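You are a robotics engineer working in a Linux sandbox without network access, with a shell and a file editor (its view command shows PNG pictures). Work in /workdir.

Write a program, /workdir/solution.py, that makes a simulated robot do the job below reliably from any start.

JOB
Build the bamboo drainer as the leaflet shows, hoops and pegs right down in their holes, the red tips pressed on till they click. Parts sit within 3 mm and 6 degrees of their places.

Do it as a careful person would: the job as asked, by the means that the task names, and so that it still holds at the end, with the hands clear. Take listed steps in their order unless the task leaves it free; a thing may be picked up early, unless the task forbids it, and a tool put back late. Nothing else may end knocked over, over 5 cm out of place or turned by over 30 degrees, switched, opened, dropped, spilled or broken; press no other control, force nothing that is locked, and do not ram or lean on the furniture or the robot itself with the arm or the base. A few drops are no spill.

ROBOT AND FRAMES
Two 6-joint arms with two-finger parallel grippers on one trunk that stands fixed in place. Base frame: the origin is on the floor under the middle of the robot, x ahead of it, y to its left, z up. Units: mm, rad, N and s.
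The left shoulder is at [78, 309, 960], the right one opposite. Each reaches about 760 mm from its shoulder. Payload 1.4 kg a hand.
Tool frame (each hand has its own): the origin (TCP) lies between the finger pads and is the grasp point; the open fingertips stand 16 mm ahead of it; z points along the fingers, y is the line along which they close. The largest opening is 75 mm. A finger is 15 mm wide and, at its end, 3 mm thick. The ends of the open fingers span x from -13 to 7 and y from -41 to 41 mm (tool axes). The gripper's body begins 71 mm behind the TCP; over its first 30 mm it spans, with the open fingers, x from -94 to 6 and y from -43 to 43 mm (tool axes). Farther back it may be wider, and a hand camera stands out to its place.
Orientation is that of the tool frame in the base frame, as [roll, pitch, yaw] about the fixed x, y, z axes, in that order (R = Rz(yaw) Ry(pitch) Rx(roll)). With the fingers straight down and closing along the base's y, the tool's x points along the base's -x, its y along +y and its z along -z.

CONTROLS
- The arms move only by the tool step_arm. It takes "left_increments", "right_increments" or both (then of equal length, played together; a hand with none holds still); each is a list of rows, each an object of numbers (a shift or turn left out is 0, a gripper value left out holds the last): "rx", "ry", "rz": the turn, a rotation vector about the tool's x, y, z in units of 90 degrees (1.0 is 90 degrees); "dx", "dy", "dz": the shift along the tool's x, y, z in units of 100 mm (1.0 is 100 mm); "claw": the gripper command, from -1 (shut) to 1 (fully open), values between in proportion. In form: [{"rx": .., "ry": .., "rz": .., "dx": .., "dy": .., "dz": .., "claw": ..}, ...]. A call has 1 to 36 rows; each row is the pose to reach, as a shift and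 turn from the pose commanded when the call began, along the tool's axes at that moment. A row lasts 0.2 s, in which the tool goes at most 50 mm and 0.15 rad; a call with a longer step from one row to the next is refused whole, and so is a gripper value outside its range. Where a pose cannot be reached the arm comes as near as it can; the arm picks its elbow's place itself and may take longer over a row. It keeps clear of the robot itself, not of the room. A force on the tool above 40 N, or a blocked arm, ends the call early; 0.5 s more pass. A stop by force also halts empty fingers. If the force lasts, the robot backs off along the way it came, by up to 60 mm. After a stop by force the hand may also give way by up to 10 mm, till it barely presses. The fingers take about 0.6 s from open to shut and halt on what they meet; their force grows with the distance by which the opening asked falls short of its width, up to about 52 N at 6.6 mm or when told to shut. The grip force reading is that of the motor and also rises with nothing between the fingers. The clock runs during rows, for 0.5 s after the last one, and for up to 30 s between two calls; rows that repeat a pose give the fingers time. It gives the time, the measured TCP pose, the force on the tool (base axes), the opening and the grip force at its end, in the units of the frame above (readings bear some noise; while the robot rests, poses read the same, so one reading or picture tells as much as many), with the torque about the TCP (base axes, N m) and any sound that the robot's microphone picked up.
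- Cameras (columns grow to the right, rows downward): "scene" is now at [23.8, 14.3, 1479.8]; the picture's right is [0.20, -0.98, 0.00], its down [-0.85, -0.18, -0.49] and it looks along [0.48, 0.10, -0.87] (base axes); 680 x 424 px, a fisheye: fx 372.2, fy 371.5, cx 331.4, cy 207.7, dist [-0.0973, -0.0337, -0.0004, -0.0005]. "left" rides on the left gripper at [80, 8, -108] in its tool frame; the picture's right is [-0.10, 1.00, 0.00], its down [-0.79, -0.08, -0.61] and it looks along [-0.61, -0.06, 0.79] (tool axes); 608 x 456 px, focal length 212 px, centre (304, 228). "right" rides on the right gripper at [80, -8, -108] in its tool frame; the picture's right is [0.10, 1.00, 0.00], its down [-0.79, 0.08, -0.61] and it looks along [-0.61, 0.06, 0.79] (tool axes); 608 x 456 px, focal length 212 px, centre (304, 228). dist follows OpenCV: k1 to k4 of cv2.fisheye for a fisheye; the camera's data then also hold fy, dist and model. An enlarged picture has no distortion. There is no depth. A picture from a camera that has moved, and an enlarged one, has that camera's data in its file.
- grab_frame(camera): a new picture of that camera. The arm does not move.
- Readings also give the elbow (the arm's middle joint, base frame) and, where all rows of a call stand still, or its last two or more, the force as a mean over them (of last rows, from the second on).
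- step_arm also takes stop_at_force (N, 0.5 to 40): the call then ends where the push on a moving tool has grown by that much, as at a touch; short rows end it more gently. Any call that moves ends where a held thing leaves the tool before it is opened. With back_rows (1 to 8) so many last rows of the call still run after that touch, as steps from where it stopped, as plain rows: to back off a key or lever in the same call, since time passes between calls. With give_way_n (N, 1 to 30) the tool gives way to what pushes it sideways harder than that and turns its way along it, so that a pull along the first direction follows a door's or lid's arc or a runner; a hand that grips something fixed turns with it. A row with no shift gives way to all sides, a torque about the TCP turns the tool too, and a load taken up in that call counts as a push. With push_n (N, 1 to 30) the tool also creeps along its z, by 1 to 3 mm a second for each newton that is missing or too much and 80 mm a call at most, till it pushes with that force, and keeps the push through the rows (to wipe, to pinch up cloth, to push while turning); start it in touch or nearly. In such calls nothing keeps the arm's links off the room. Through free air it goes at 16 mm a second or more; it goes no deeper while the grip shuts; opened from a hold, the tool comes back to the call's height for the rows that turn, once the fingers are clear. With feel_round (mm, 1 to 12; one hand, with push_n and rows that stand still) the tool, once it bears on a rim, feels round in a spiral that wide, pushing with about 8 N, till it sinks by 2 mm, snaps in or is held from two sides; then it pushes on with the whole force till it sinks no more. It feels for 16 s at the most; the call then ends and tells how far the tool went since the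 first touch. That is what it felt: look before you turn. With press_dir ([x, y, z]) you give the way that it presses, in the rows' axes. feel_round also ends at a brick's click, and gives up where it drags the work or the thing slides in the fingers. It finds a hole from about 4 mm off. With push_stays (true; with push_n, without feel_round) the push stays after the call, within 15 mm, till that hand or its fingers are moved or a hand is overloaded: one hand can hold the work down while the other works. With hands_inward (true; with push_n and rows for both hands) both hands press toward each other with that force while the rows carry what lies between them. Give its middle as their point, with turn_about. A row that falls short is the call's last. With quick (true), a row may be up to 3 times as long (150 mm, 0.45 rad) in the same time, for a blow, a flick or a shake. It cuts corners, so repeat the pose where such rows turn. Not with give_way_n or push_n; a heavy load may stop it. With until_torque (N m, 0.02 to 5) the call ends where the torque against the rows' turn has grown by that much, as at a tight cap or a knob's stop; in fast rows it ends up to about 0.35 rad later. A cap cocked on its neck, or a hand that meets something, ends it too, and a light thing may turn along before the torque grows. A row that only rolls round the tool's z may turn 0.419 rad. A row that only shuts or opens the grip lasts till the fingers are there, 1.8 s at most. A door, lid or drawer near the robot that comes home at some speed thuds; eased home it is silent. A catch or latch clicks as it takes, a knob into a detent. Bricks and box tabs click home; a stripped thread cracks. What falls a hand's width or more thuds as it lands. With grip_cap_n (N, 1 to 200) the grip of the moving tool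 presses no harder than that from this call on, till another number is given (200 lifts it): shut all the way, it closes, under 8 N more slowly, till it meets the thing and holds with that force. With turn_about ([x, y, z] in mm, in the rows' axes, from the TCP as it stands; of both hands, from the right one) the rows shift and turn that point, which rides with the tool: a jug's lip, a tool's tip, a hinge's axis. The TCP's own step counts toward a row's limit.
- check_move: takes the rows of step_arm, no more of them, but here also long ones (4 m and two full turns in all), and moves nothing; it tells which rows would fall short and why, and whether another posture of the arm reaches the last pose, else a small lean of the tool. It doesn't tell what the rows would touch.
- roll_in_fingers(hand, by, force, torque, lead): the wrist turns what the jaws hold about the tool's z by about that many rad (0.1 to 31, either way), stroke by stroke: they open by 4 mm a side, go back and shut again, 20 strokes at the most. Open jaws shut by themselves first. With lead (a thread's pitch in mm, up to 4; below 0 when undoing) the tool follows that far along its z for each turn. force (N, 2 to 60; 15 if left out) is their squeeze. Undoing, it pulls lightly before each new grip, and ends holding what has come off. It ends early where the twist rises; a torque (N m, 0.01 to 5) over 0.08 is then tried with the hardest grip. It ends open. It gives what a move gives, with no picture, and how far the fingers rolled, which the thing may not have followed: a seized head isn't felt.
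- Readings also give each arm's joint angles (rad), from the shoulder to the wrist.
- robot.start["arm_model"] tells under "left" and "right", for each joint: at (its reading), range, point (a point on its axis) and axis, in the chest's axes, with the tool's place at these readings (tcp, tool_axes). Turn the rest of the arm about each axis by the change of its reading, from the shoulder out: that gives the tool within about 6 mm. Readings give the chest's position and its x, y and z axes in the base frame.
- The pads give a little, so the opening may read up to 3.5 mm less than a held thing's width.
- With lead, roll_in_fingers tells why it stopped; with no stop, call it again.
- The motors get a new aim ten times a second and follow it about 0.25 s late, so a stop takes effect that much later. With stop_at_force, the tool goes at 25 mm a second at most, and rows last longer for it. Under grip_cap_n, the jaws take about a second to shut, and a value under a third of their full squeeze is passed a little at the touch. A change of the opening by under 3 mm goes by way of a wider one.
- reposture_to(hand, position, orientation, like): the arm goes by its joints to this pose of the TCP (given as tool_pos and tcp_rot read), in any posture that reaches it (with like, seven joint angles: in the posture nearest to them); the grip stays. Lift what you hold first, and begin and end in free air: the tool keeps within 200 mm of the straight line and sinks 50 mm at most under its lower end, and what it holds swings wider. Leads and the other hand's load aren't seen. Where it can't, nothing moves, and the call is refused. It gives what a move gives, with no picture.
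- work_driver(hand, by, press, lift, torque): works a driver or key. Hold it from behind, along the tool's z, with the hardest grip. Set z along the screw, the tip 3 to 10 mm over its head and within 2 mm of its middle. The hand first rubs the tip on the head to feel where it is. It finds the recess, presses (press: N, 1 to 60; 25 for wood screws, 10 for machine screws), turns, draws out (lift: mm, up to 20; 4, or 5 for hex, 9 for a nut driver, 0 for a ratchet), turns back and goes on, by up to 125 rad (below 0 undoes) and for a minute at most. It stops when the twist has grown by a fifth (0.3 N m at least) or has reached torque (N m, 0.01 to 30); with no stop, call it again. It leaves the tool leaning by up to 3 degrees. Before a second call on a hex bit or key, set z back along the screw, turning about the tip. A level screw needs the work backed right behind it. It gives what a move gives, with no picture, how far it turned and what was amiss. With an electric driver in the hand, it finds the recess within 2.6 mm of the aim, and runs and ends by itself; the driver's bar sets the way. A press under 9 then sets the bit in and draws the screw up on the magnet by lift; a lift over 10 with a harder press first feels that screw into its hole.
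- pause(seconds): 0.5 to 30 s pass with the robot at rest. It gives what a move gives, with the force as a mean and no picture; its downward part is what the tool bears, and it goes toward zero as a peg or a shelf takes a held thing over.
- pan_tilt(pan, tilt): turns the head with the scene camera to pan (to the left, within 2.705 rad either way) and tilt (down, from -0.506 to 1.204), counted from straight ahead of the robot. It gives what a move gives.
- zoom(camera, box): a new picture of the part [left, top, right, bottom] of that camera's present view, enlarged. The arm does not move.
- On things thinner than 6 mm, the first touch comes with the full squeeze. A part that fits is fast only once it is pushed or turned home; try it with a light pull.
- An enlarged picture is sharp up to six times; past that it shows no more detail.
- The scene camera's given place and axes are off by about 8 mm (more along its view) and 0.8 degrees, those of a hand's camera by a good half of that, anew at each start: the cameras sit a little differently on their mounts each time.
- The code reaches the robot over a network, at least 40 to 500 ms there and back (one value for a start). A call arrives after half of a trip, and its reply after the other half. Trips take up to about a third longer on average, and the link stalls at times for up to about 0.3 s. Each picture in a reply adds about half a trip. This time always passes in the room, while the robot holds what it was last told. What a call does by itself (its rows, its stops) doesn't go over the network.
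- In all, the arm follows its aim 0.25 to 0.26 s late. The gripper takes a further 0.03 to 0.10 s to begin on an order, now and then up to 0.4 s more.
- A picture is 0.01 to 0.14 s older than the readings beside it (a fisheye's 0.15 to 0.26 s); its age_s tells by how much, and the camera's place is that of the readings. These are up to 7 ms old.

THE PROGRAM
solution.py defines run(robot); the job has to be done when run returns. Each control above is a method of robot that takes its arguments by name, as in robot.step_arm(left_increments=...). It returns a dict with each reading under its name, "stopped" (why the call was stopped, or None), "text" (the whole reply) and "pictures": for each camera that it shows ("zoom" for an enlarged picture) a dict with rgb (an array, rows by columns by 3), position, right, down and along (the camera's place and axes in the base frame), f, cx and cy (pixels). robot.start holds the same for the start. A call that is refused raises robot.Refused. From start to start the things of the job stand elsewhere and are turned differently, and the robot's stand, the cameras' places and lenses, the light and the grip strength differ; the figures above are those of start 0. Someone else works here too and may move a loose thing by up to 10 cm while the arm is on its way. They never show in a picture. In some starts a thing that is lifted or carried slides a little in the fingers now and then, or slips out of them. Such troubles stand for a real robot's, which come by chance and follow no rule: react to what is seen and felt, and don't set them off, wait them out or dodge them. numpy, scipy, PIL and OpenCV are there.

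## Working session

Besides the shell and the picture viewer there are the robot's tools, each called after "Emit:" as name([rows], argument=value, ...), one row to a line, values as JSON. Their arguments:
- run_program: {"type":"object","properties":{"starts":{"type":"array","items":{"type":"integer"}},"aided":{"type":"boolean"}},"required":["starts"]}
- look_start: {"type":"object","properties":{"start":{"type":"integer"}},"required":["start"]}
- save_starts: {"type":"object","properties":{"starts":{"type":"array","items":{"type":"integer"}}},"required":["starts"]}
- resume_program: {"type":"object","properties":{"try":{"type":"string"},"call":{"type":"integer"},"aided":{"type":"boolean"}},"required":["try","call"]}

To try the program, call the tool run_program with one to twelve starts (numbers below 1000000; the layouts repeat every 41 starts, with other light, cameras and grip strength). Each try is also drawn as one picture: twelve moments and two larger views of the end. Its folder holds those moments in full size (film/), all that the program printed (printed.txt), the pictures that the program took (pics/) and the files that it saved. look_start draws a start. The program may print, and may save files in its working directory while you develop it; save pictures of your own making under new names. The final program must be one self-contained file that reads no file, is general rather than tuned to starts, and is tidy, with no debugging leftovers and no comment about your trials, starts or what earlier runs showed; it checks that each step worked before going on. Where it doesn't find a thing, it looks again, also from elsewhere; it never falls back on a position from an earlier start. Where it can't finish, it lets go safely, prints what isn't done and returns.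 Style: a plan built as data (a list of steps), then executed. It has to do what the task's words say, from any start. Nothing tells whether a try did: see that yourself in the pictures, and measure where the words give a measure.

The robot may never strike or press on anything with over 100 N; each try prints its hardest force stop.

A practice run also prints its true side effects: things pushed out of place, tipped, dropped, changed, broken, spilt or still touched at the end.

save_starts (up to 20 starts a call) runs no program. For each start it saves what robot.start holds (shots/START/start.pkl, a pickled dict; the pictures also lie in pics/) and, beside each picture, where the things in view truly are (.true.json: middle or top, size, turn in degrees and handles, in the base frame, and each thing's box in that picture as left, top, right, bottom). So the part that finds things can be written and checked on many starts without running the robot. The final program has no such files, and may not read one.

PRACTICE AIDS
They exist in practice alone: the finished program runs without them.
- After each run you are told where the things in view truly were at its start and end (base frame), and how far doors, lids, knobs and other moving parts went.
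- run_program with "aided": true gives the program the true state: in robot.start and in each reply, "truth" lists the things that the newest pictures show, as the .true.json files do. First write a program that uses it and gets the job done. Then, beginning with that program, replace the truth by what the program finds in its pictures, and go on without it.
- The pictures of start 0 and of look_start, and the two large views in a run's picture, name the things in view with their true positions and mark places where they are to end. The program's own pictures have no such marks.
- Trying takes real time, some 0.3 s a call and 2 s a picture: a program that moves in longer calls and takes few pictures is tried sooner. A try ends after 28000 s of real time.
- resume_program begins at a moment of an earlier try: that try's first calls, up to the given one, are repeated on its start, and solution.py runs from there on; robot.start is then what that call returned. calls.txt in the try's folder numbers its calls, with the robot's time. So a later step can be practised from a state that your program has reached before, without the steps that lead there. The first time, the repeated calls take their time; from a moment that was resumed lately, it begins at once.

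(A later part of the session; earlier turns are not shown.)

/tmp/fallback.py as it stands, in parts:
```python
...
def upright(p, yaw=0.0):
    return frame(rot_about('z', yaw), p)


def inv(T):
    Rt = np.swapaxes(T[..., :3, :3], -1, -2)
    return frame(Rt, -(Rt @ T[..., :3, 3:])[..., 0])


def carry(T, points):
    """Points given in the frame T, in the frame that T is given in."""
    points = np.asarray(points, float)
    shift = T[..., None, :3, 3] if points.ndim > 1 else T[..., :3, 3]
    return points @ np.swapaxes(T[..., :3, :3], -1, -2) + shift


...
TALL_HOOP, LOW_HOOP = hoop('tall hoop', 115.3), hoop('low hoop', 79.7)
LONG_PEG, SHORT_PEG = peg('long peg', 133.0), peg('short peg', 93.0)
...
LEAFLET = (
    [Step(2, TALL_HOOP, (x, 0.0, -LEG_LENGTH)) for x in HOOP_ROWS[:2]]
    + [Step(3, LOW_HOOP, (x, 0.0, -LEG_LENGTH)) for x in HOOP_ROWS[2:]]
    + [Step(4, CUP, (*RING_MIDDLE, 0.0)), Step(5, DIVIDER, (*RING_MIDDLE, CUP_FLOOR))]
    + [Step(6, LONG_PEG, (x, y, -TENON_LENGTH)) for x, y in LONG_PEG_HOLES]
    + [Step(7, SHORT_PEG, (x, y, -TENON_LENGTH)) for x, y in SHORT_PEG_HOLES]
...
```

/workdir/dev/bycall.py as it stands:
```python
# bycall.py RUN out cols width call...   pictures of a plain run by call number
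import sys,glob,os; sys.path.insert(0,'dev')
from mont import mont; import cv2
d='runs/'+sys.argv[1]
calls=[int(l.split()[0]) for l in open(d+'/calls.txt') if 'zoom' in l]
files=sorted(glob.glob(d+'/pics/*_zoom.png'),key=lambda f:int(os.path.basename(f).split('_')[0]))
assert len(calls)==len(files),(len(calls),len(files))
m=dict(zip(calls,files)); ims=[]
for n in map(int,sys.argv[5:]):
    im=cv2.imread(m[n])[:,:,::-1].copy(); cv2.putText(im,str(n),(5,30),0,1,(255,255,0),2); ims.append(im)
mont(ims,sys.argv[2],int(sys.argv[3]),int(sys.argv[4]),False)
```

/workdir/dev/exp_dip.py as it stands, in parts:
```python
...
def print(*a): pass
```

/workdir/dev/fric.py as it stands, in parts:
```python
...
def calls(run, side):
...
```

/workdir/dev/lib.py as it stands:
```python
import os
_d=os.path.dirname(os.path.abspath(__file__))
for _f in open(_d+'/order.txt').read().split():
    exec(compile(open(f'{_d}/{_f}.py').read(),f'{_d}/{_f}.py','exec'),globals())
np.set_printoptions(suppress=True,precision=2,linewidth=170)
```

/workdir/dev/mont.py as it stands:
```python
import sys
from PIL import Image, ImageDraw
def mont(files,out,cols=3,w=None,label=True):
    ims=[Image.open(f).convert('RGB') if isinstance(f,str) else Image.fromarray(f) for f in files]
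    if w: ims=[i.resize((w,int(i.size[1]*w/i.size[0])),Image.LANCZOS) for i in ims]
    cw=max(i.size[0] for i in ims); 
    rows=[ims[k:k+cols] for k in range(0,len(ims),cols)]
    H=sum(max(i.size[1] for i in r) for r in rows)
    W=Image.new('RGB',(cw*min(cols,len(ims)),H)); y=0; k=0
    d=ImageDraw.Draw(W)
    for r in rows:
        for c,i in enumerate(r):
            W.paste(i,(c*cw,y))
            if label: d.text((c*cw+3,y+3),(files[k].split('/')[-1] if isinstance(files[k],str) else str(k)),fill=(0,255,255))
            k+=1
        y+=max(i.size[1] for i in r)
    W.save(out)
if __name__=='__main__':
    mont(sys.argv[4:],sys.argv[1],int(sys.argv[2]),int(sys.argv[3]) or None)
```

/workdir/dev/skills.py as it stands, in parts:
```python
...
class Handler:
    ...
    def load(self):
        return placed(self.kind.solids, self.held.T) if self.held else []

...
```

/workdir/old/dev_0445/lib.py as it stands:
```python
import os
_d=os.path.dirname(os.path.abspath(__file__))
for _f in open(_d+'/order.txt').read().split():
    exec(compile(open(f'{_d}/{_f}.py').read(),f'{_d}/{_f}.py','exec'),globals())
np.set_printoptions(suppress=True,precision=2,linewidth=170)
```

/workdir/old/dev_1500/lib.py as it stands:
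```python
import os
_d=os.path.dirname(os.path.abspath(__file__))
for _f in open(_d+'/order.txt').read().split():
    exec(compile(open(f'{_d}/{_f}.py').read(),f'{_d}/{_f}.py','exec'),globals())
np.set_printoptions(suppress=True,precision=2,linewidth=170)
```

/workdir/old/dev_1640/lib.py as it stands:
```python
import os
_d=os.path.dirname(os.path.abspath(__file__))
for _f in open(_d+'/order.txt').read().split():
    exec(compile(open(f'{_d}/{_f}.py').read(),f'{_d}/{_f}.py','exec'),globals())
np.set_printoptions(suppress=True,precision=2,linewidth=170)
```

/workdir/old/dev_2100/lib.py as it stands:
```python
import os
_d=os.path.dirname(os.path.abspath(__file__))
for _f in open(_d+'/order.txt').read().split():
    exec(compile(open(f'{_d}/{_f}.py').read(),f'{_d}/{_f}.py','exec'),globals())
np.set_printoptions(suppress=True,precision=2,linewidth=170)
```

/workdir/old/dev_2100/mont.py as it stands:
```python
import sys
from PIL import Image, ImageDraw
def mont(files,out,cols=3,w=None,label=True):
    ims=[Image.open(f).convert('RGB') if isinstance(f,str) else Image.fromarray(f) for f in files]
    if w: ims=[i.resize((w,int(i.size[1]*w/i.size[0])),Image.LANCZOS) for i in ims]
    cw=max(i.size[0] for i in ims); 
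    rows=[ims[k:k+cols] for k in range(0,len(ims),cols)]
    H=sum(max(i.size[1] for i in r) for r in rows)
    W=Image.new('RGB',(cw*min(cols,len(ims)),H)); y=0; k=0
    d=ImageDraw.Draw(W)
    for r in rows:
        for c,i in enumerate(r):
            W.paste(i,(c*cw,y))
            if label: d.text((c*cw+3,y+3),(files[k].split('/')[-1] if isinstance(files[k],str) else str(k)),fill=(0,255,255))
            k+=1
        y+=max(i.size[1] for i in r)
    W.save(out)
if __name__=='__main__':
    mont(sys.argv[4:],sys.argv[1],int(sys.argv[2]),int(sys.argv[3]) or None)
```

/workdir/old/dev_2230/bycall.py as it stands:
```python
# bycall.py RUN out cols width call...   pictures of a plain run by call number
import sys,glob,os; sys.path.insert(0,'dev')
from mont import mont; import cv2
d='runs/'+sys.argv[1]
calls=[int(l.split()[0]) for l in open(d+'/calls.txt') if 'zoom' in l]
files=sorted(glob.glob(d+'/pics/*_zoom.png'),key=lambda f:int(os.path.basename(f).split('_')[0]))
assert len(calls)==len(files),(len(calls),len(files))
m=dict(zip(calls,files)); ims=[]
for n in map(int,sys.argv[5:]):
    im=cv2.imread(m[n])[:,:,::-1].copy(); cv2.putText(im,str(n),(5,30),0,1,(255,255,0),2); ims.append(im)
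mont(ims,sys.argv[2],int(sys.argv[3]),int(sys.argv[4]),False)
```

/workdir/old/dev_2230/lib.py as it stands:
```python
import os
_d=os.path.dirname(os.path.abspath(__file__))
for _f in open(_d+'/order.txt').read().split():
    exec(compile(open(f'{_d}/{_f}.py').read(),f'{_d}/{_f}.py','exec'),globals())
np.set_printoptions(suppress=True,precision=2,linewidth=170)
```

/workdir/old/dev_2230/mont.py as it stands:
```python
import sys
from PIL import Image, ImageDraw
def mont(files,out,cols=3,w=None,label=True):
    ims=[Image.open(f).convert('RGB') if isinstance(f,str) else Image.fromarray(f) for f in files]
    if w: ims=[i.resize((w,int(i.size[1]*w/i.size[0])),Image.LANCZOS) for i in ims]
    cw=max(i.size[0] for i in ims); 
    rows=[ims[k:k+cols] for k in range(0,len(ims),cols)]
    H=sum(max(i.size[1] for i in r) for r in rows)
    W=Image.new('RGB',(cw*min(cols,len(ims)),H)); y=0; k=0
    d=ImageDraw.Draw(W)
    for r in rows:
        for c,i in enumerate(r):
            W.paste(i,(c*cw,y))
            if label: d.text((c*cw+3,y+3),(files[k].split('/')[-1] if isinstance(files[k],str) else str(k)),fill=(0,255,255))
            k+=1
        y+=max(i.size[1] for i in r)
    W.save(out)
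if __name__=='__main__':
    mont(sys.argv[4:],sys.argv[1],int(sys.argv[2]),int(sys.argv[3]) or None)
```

View /workdir/ends043.png

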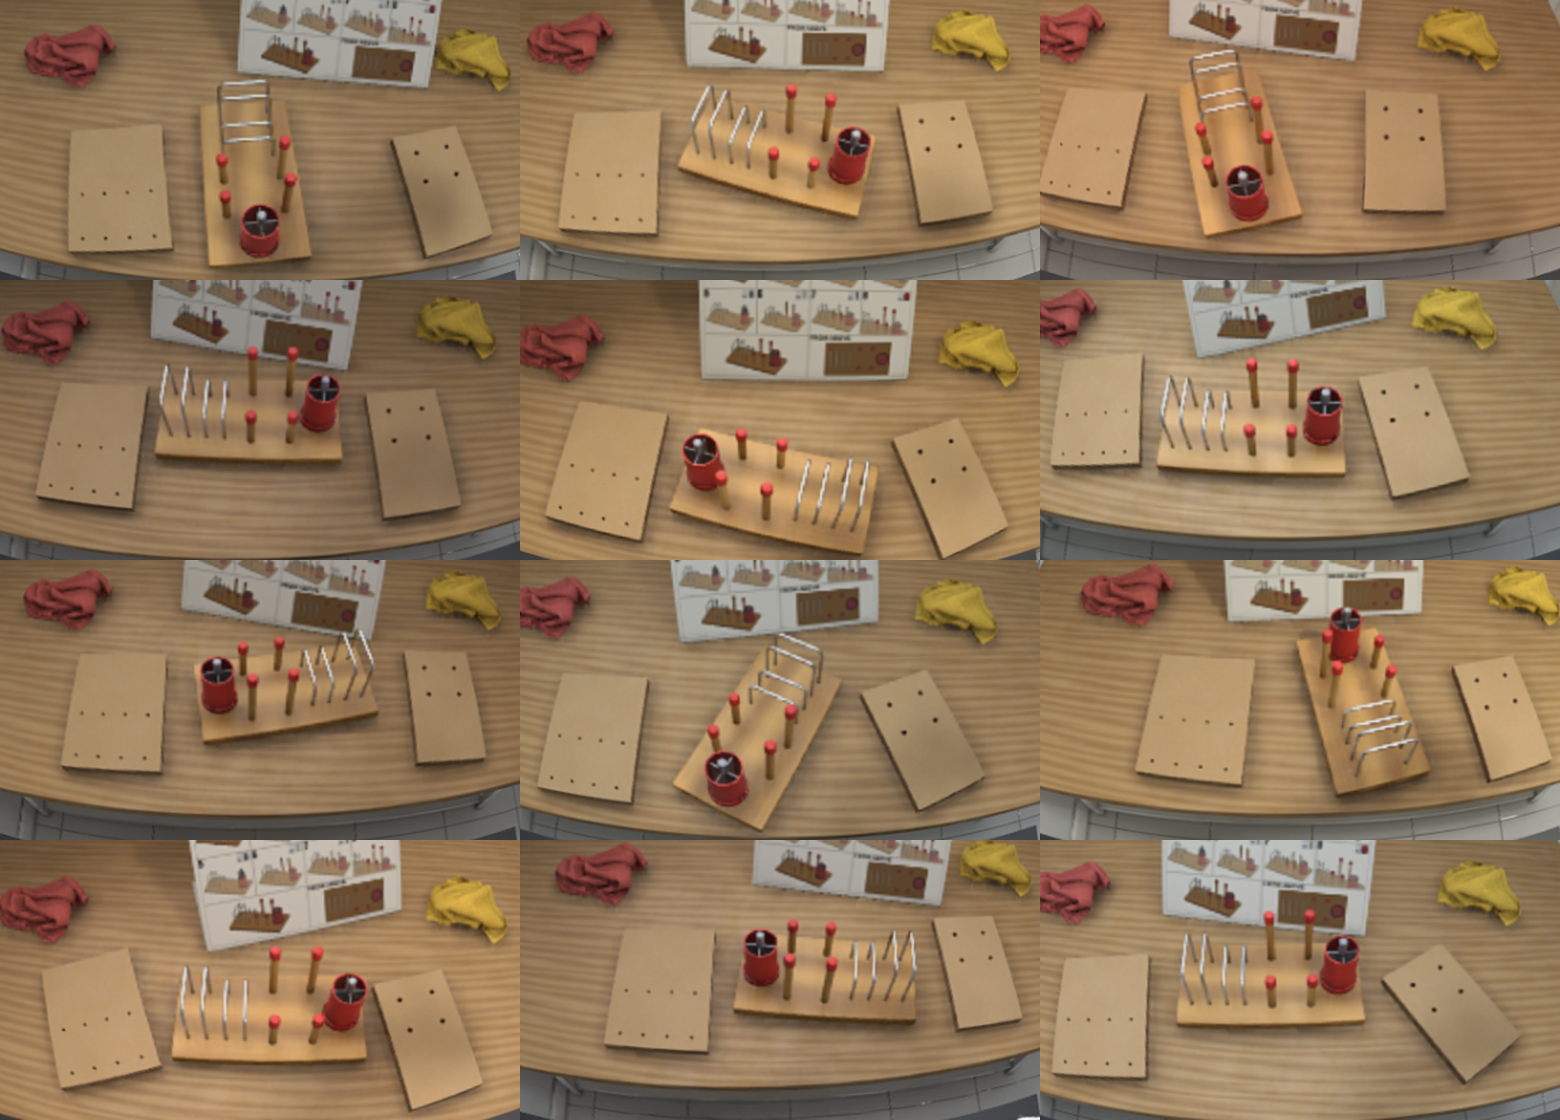

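View /workdir/runs/043_start414/film.png

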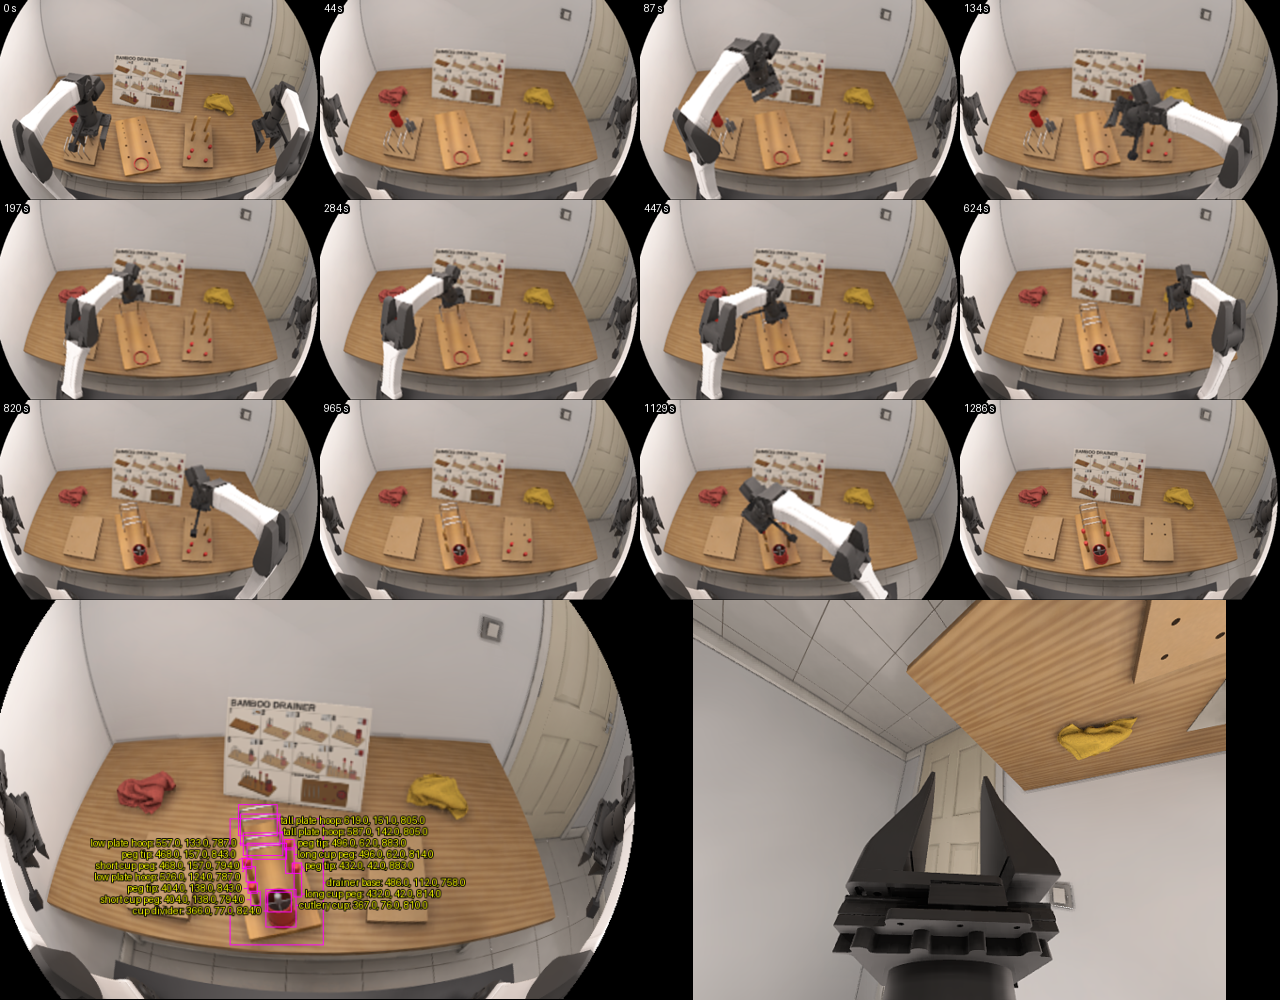

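```bash
cd /workdir; cat > dev/leanstop.py <<'E'
import sys,glob,pickle,os; sys.path.insert(0,'dev')
from lib import *
rng=np.random.default_rng(0); rows=[]
for d in sorted(glob.glob('runs/0[23][0-9]_*')+glob.glob('runs/04[01]_*')):
    if d<'runs/024' or not os.path.exists(d+'/log.pkl'): continue
    log=pickle.load(open(d+'/log.pkl','rb'))['log']; truths=[r['truth'] for n,k,r in log if r.get('truth')]
    bs=[x for t in truths for x in t if x['name']=='drainer base']
    if not bs: continue
    b=bs[-1]; B=upright(np.array(b['centre'])+[0,0,7],np.radians(b['yaw'])); got={}
    for i,s in enumerate(LEAFLET):
        if s.kind in (TALL_HOOP,LONG_PEG,SHORT_PEG):
            want=carry(B,np.array(s.spot)+[0,0,s.kind.height/2])
            for t in truths[::-1][:60]:
                c=[x for x in t if x['name'].split()[-1]==s.kind.name.split()[-1] and np.linalg.norm(np.array(x['centre'])-want)<8 and abs(x['centre'][2]-want[2])<2]
                if c: got[i]=(carry(inv(B),np.array(c[0]['centre'],float))[0]-s.spot[0],c[0].get('tilt',0)); break
    pegs=[v[0] for i,v in got.items() if LEAFLET[i].kind is not TALL_HOOP]
    if len(pegs)<3: continue
    rows+=[(v[0]-np.mean(pegs),v[1]) for i,v in got.items() if LEAFLET[i].kind is TALL_HOOP]
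R=np.array(rows); print(len(R))
for t in np.unique(R[:,1]):
    e=R[R[:,1]==t,0]; print('tilt',t,'n',len(e),'mean |off| %.2f sd %.2f max %.1f'%(abs(e).mean(),abs(e).std(),abs(e).max()),'signed mean %.2f'%e.mean(), np.sort(e).round(1) if t>=3 else '')
E
timeout 200 python3 dev/leanstop.py; cat runs/03[3-8]_*/trace.txt runs/04[01]*/trace.txt | grep "SEEN tall hoop" | python3 -c "
import sys,re,numpy as np
v=np.array([[float(x) for x in re.findall(r'-?\d+\.\d',l.split('hoop')[1])] for l in sys.stdin]); t=np.sort(np.hypot(v[:,3],v[:,4]))[::-1]; print(len(t),t[:25].round(1))"
python3 - <<'E'
import glob,os
d='/workdir/runs/043_start414'
L=[l.split() for l in open(d+'/calls.txt')]
z=[(int(l[0]),float(l[1])) for l in L if 'zoom' in l]
print([x for x in z if 600<x[1]<1286][::1][:0], len(z))
E
```

```text
180
tilt 0.0 n 145 mean |off| 0.34 sd 0.22 max 0.9 signed mean -0.15 
tilt 1.0 n 8 mean |off| 1.58 sd 0.28 max 2.2 signed mean -0.44 
tilt 2.0 n 3 mean |off| 1.82 sd 0.75 max 2.8 signed mean -0.04 
tilt 3.0 n 24 mean |off| 2.50 sd 0.29 max 3.0 signed mean -1.26 [-3.  -2.9 -2.8 -2.8 -2.7 -2.7 -2.7 -2.6 -2.6 -2.5 -2.4 -2.4 -2.3 -2.3 -2.2 -2.2 -2.2 -1.9  2.   2.3  2.3  2.7  2.7  2.9]
411 [3.1 3.1 3.  2.9 2.8 2.8 2.8 2.8 2.8 2.8 2.8 2.8 2.8 2.8 2.8 2.8 2.8 2.7
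 2.7 2.7 2.7 2.7 2.7 2.7 2.7]
[] 208
```

```bash
cd /workdir; python3 - <<'E'
import glob,os,json
d='/workdir/runs/043_start414'
L=[l.split() for l in open(d+'/calls.txt')]
z=[int(l[0]) for l in L if 'zoom' in l]
files=sorted(glob.glob(d+'/pics/*_zoom.png'),key=lambda f:int(os.path.basename(f).split('_')[0]))
cam={}
for n,f in zip(z,files):
    j=json.load(open(f[:-4]+'.json')); p=j.get('position') or j.get('camera',{}).get('position'); cam[n]='S' if p[2]>1350 else 'h'
s='';prev=0
for l in L:
    n,t=int(l[0]),float(l[1])
    if t>600:
        if n in cam: s+=' %s%d'%(cam[n],n) if cam[n]=='h' else 'S'
        elif l[-1]=='step_arm': s+='~' if t-prev>6.5 else '.'
    prev=t
print(s.replace('S ','S\n').replace('S.','S\n.').replace('S~','S\n~'))
E
```

```text
....... h343... h347..SS
. h353. h355........ h364. h366. h368. h370... h374..~~........... h390.~~.......... h404... h408.~SS
. h414. h416....... h424. h426. h428. h430..... h436....~~........ h451... h455.~SS
. h461. h463. h465..... h471. h473. h475. h477..... h483..~~....... h495... h499.~.SS
~ h506. h508. h510..... h516. h518. h520. h522..... h528....~~......... h544... h548.~.SS
. h555. h557. h559.... h564~ h566. h568. h570... h574....~...............~SS
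. h599. h601. h603..... h609. h611. h613.... h618..~............~SS
~ h638. h640. h642..... h648. h650. h652. h654... h658.~................~SS
. h681. h683. h685.... h690~...SSS
. h699. h701. h703..... h709~ h711. h713... h717..............~.S
```

```bash
cd /workdir; python3 dev/bycall.py 043_start414 /workdir/slip414.png 3 480 683 685 690 699 703 709; sed -n 686,698p runs/043_start414/calls.txt | tr '\n' ';'; md5sum solution.py
```

```text
686 1184.4 s step_arm;687 1186.0 s step_arm;688 1188.6 s step_arm;689 1191.5 s step_arm;690 1191.6 s zoom;691 1199.4 s step_arm;692 1201.1 s step_arm;693 1207.5 s step_arm;694 1208.5 s step_arm;695 1208.6 s zoom;696 1209.2 s zoom;697 1215.8 s zoom;698 1221.9 s step_arm;767c7e0d389a2e9dc539d5427c400130  solution.py
```

View /workdir/slip414.png

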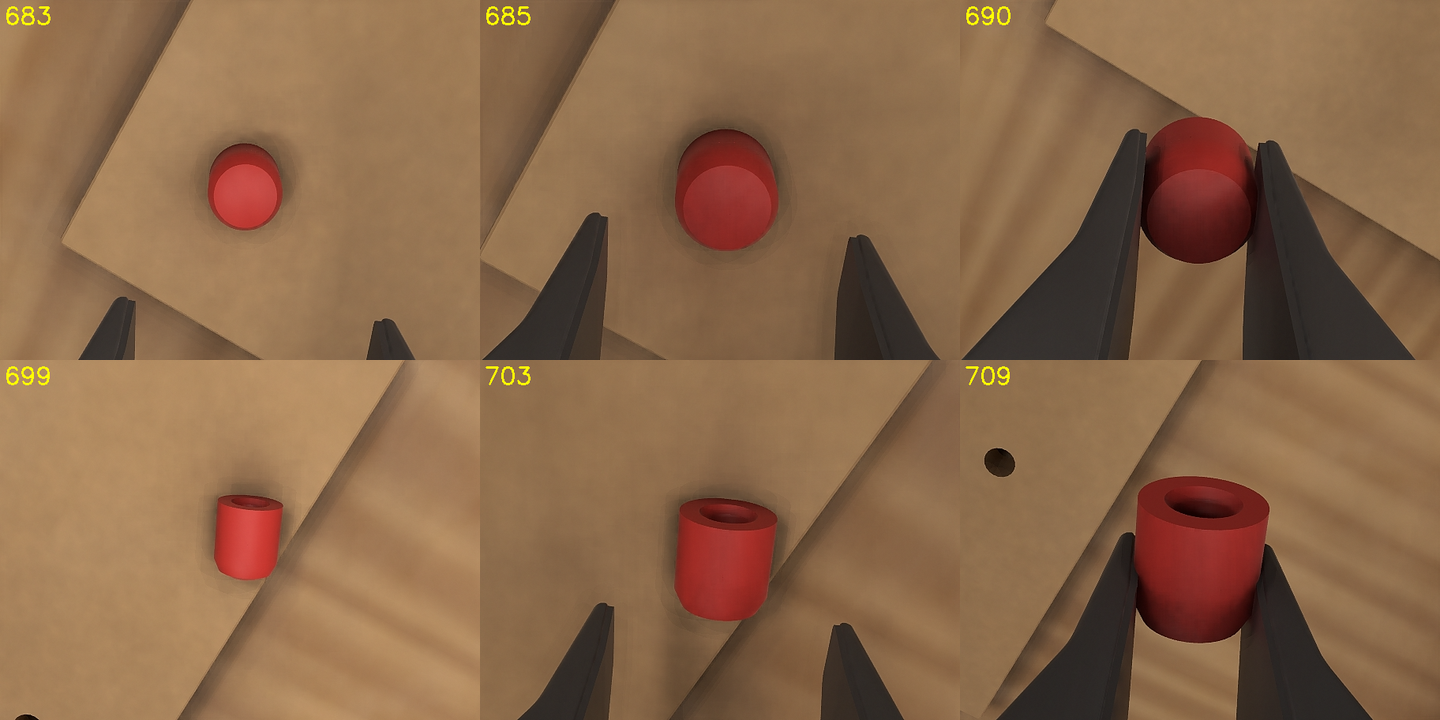

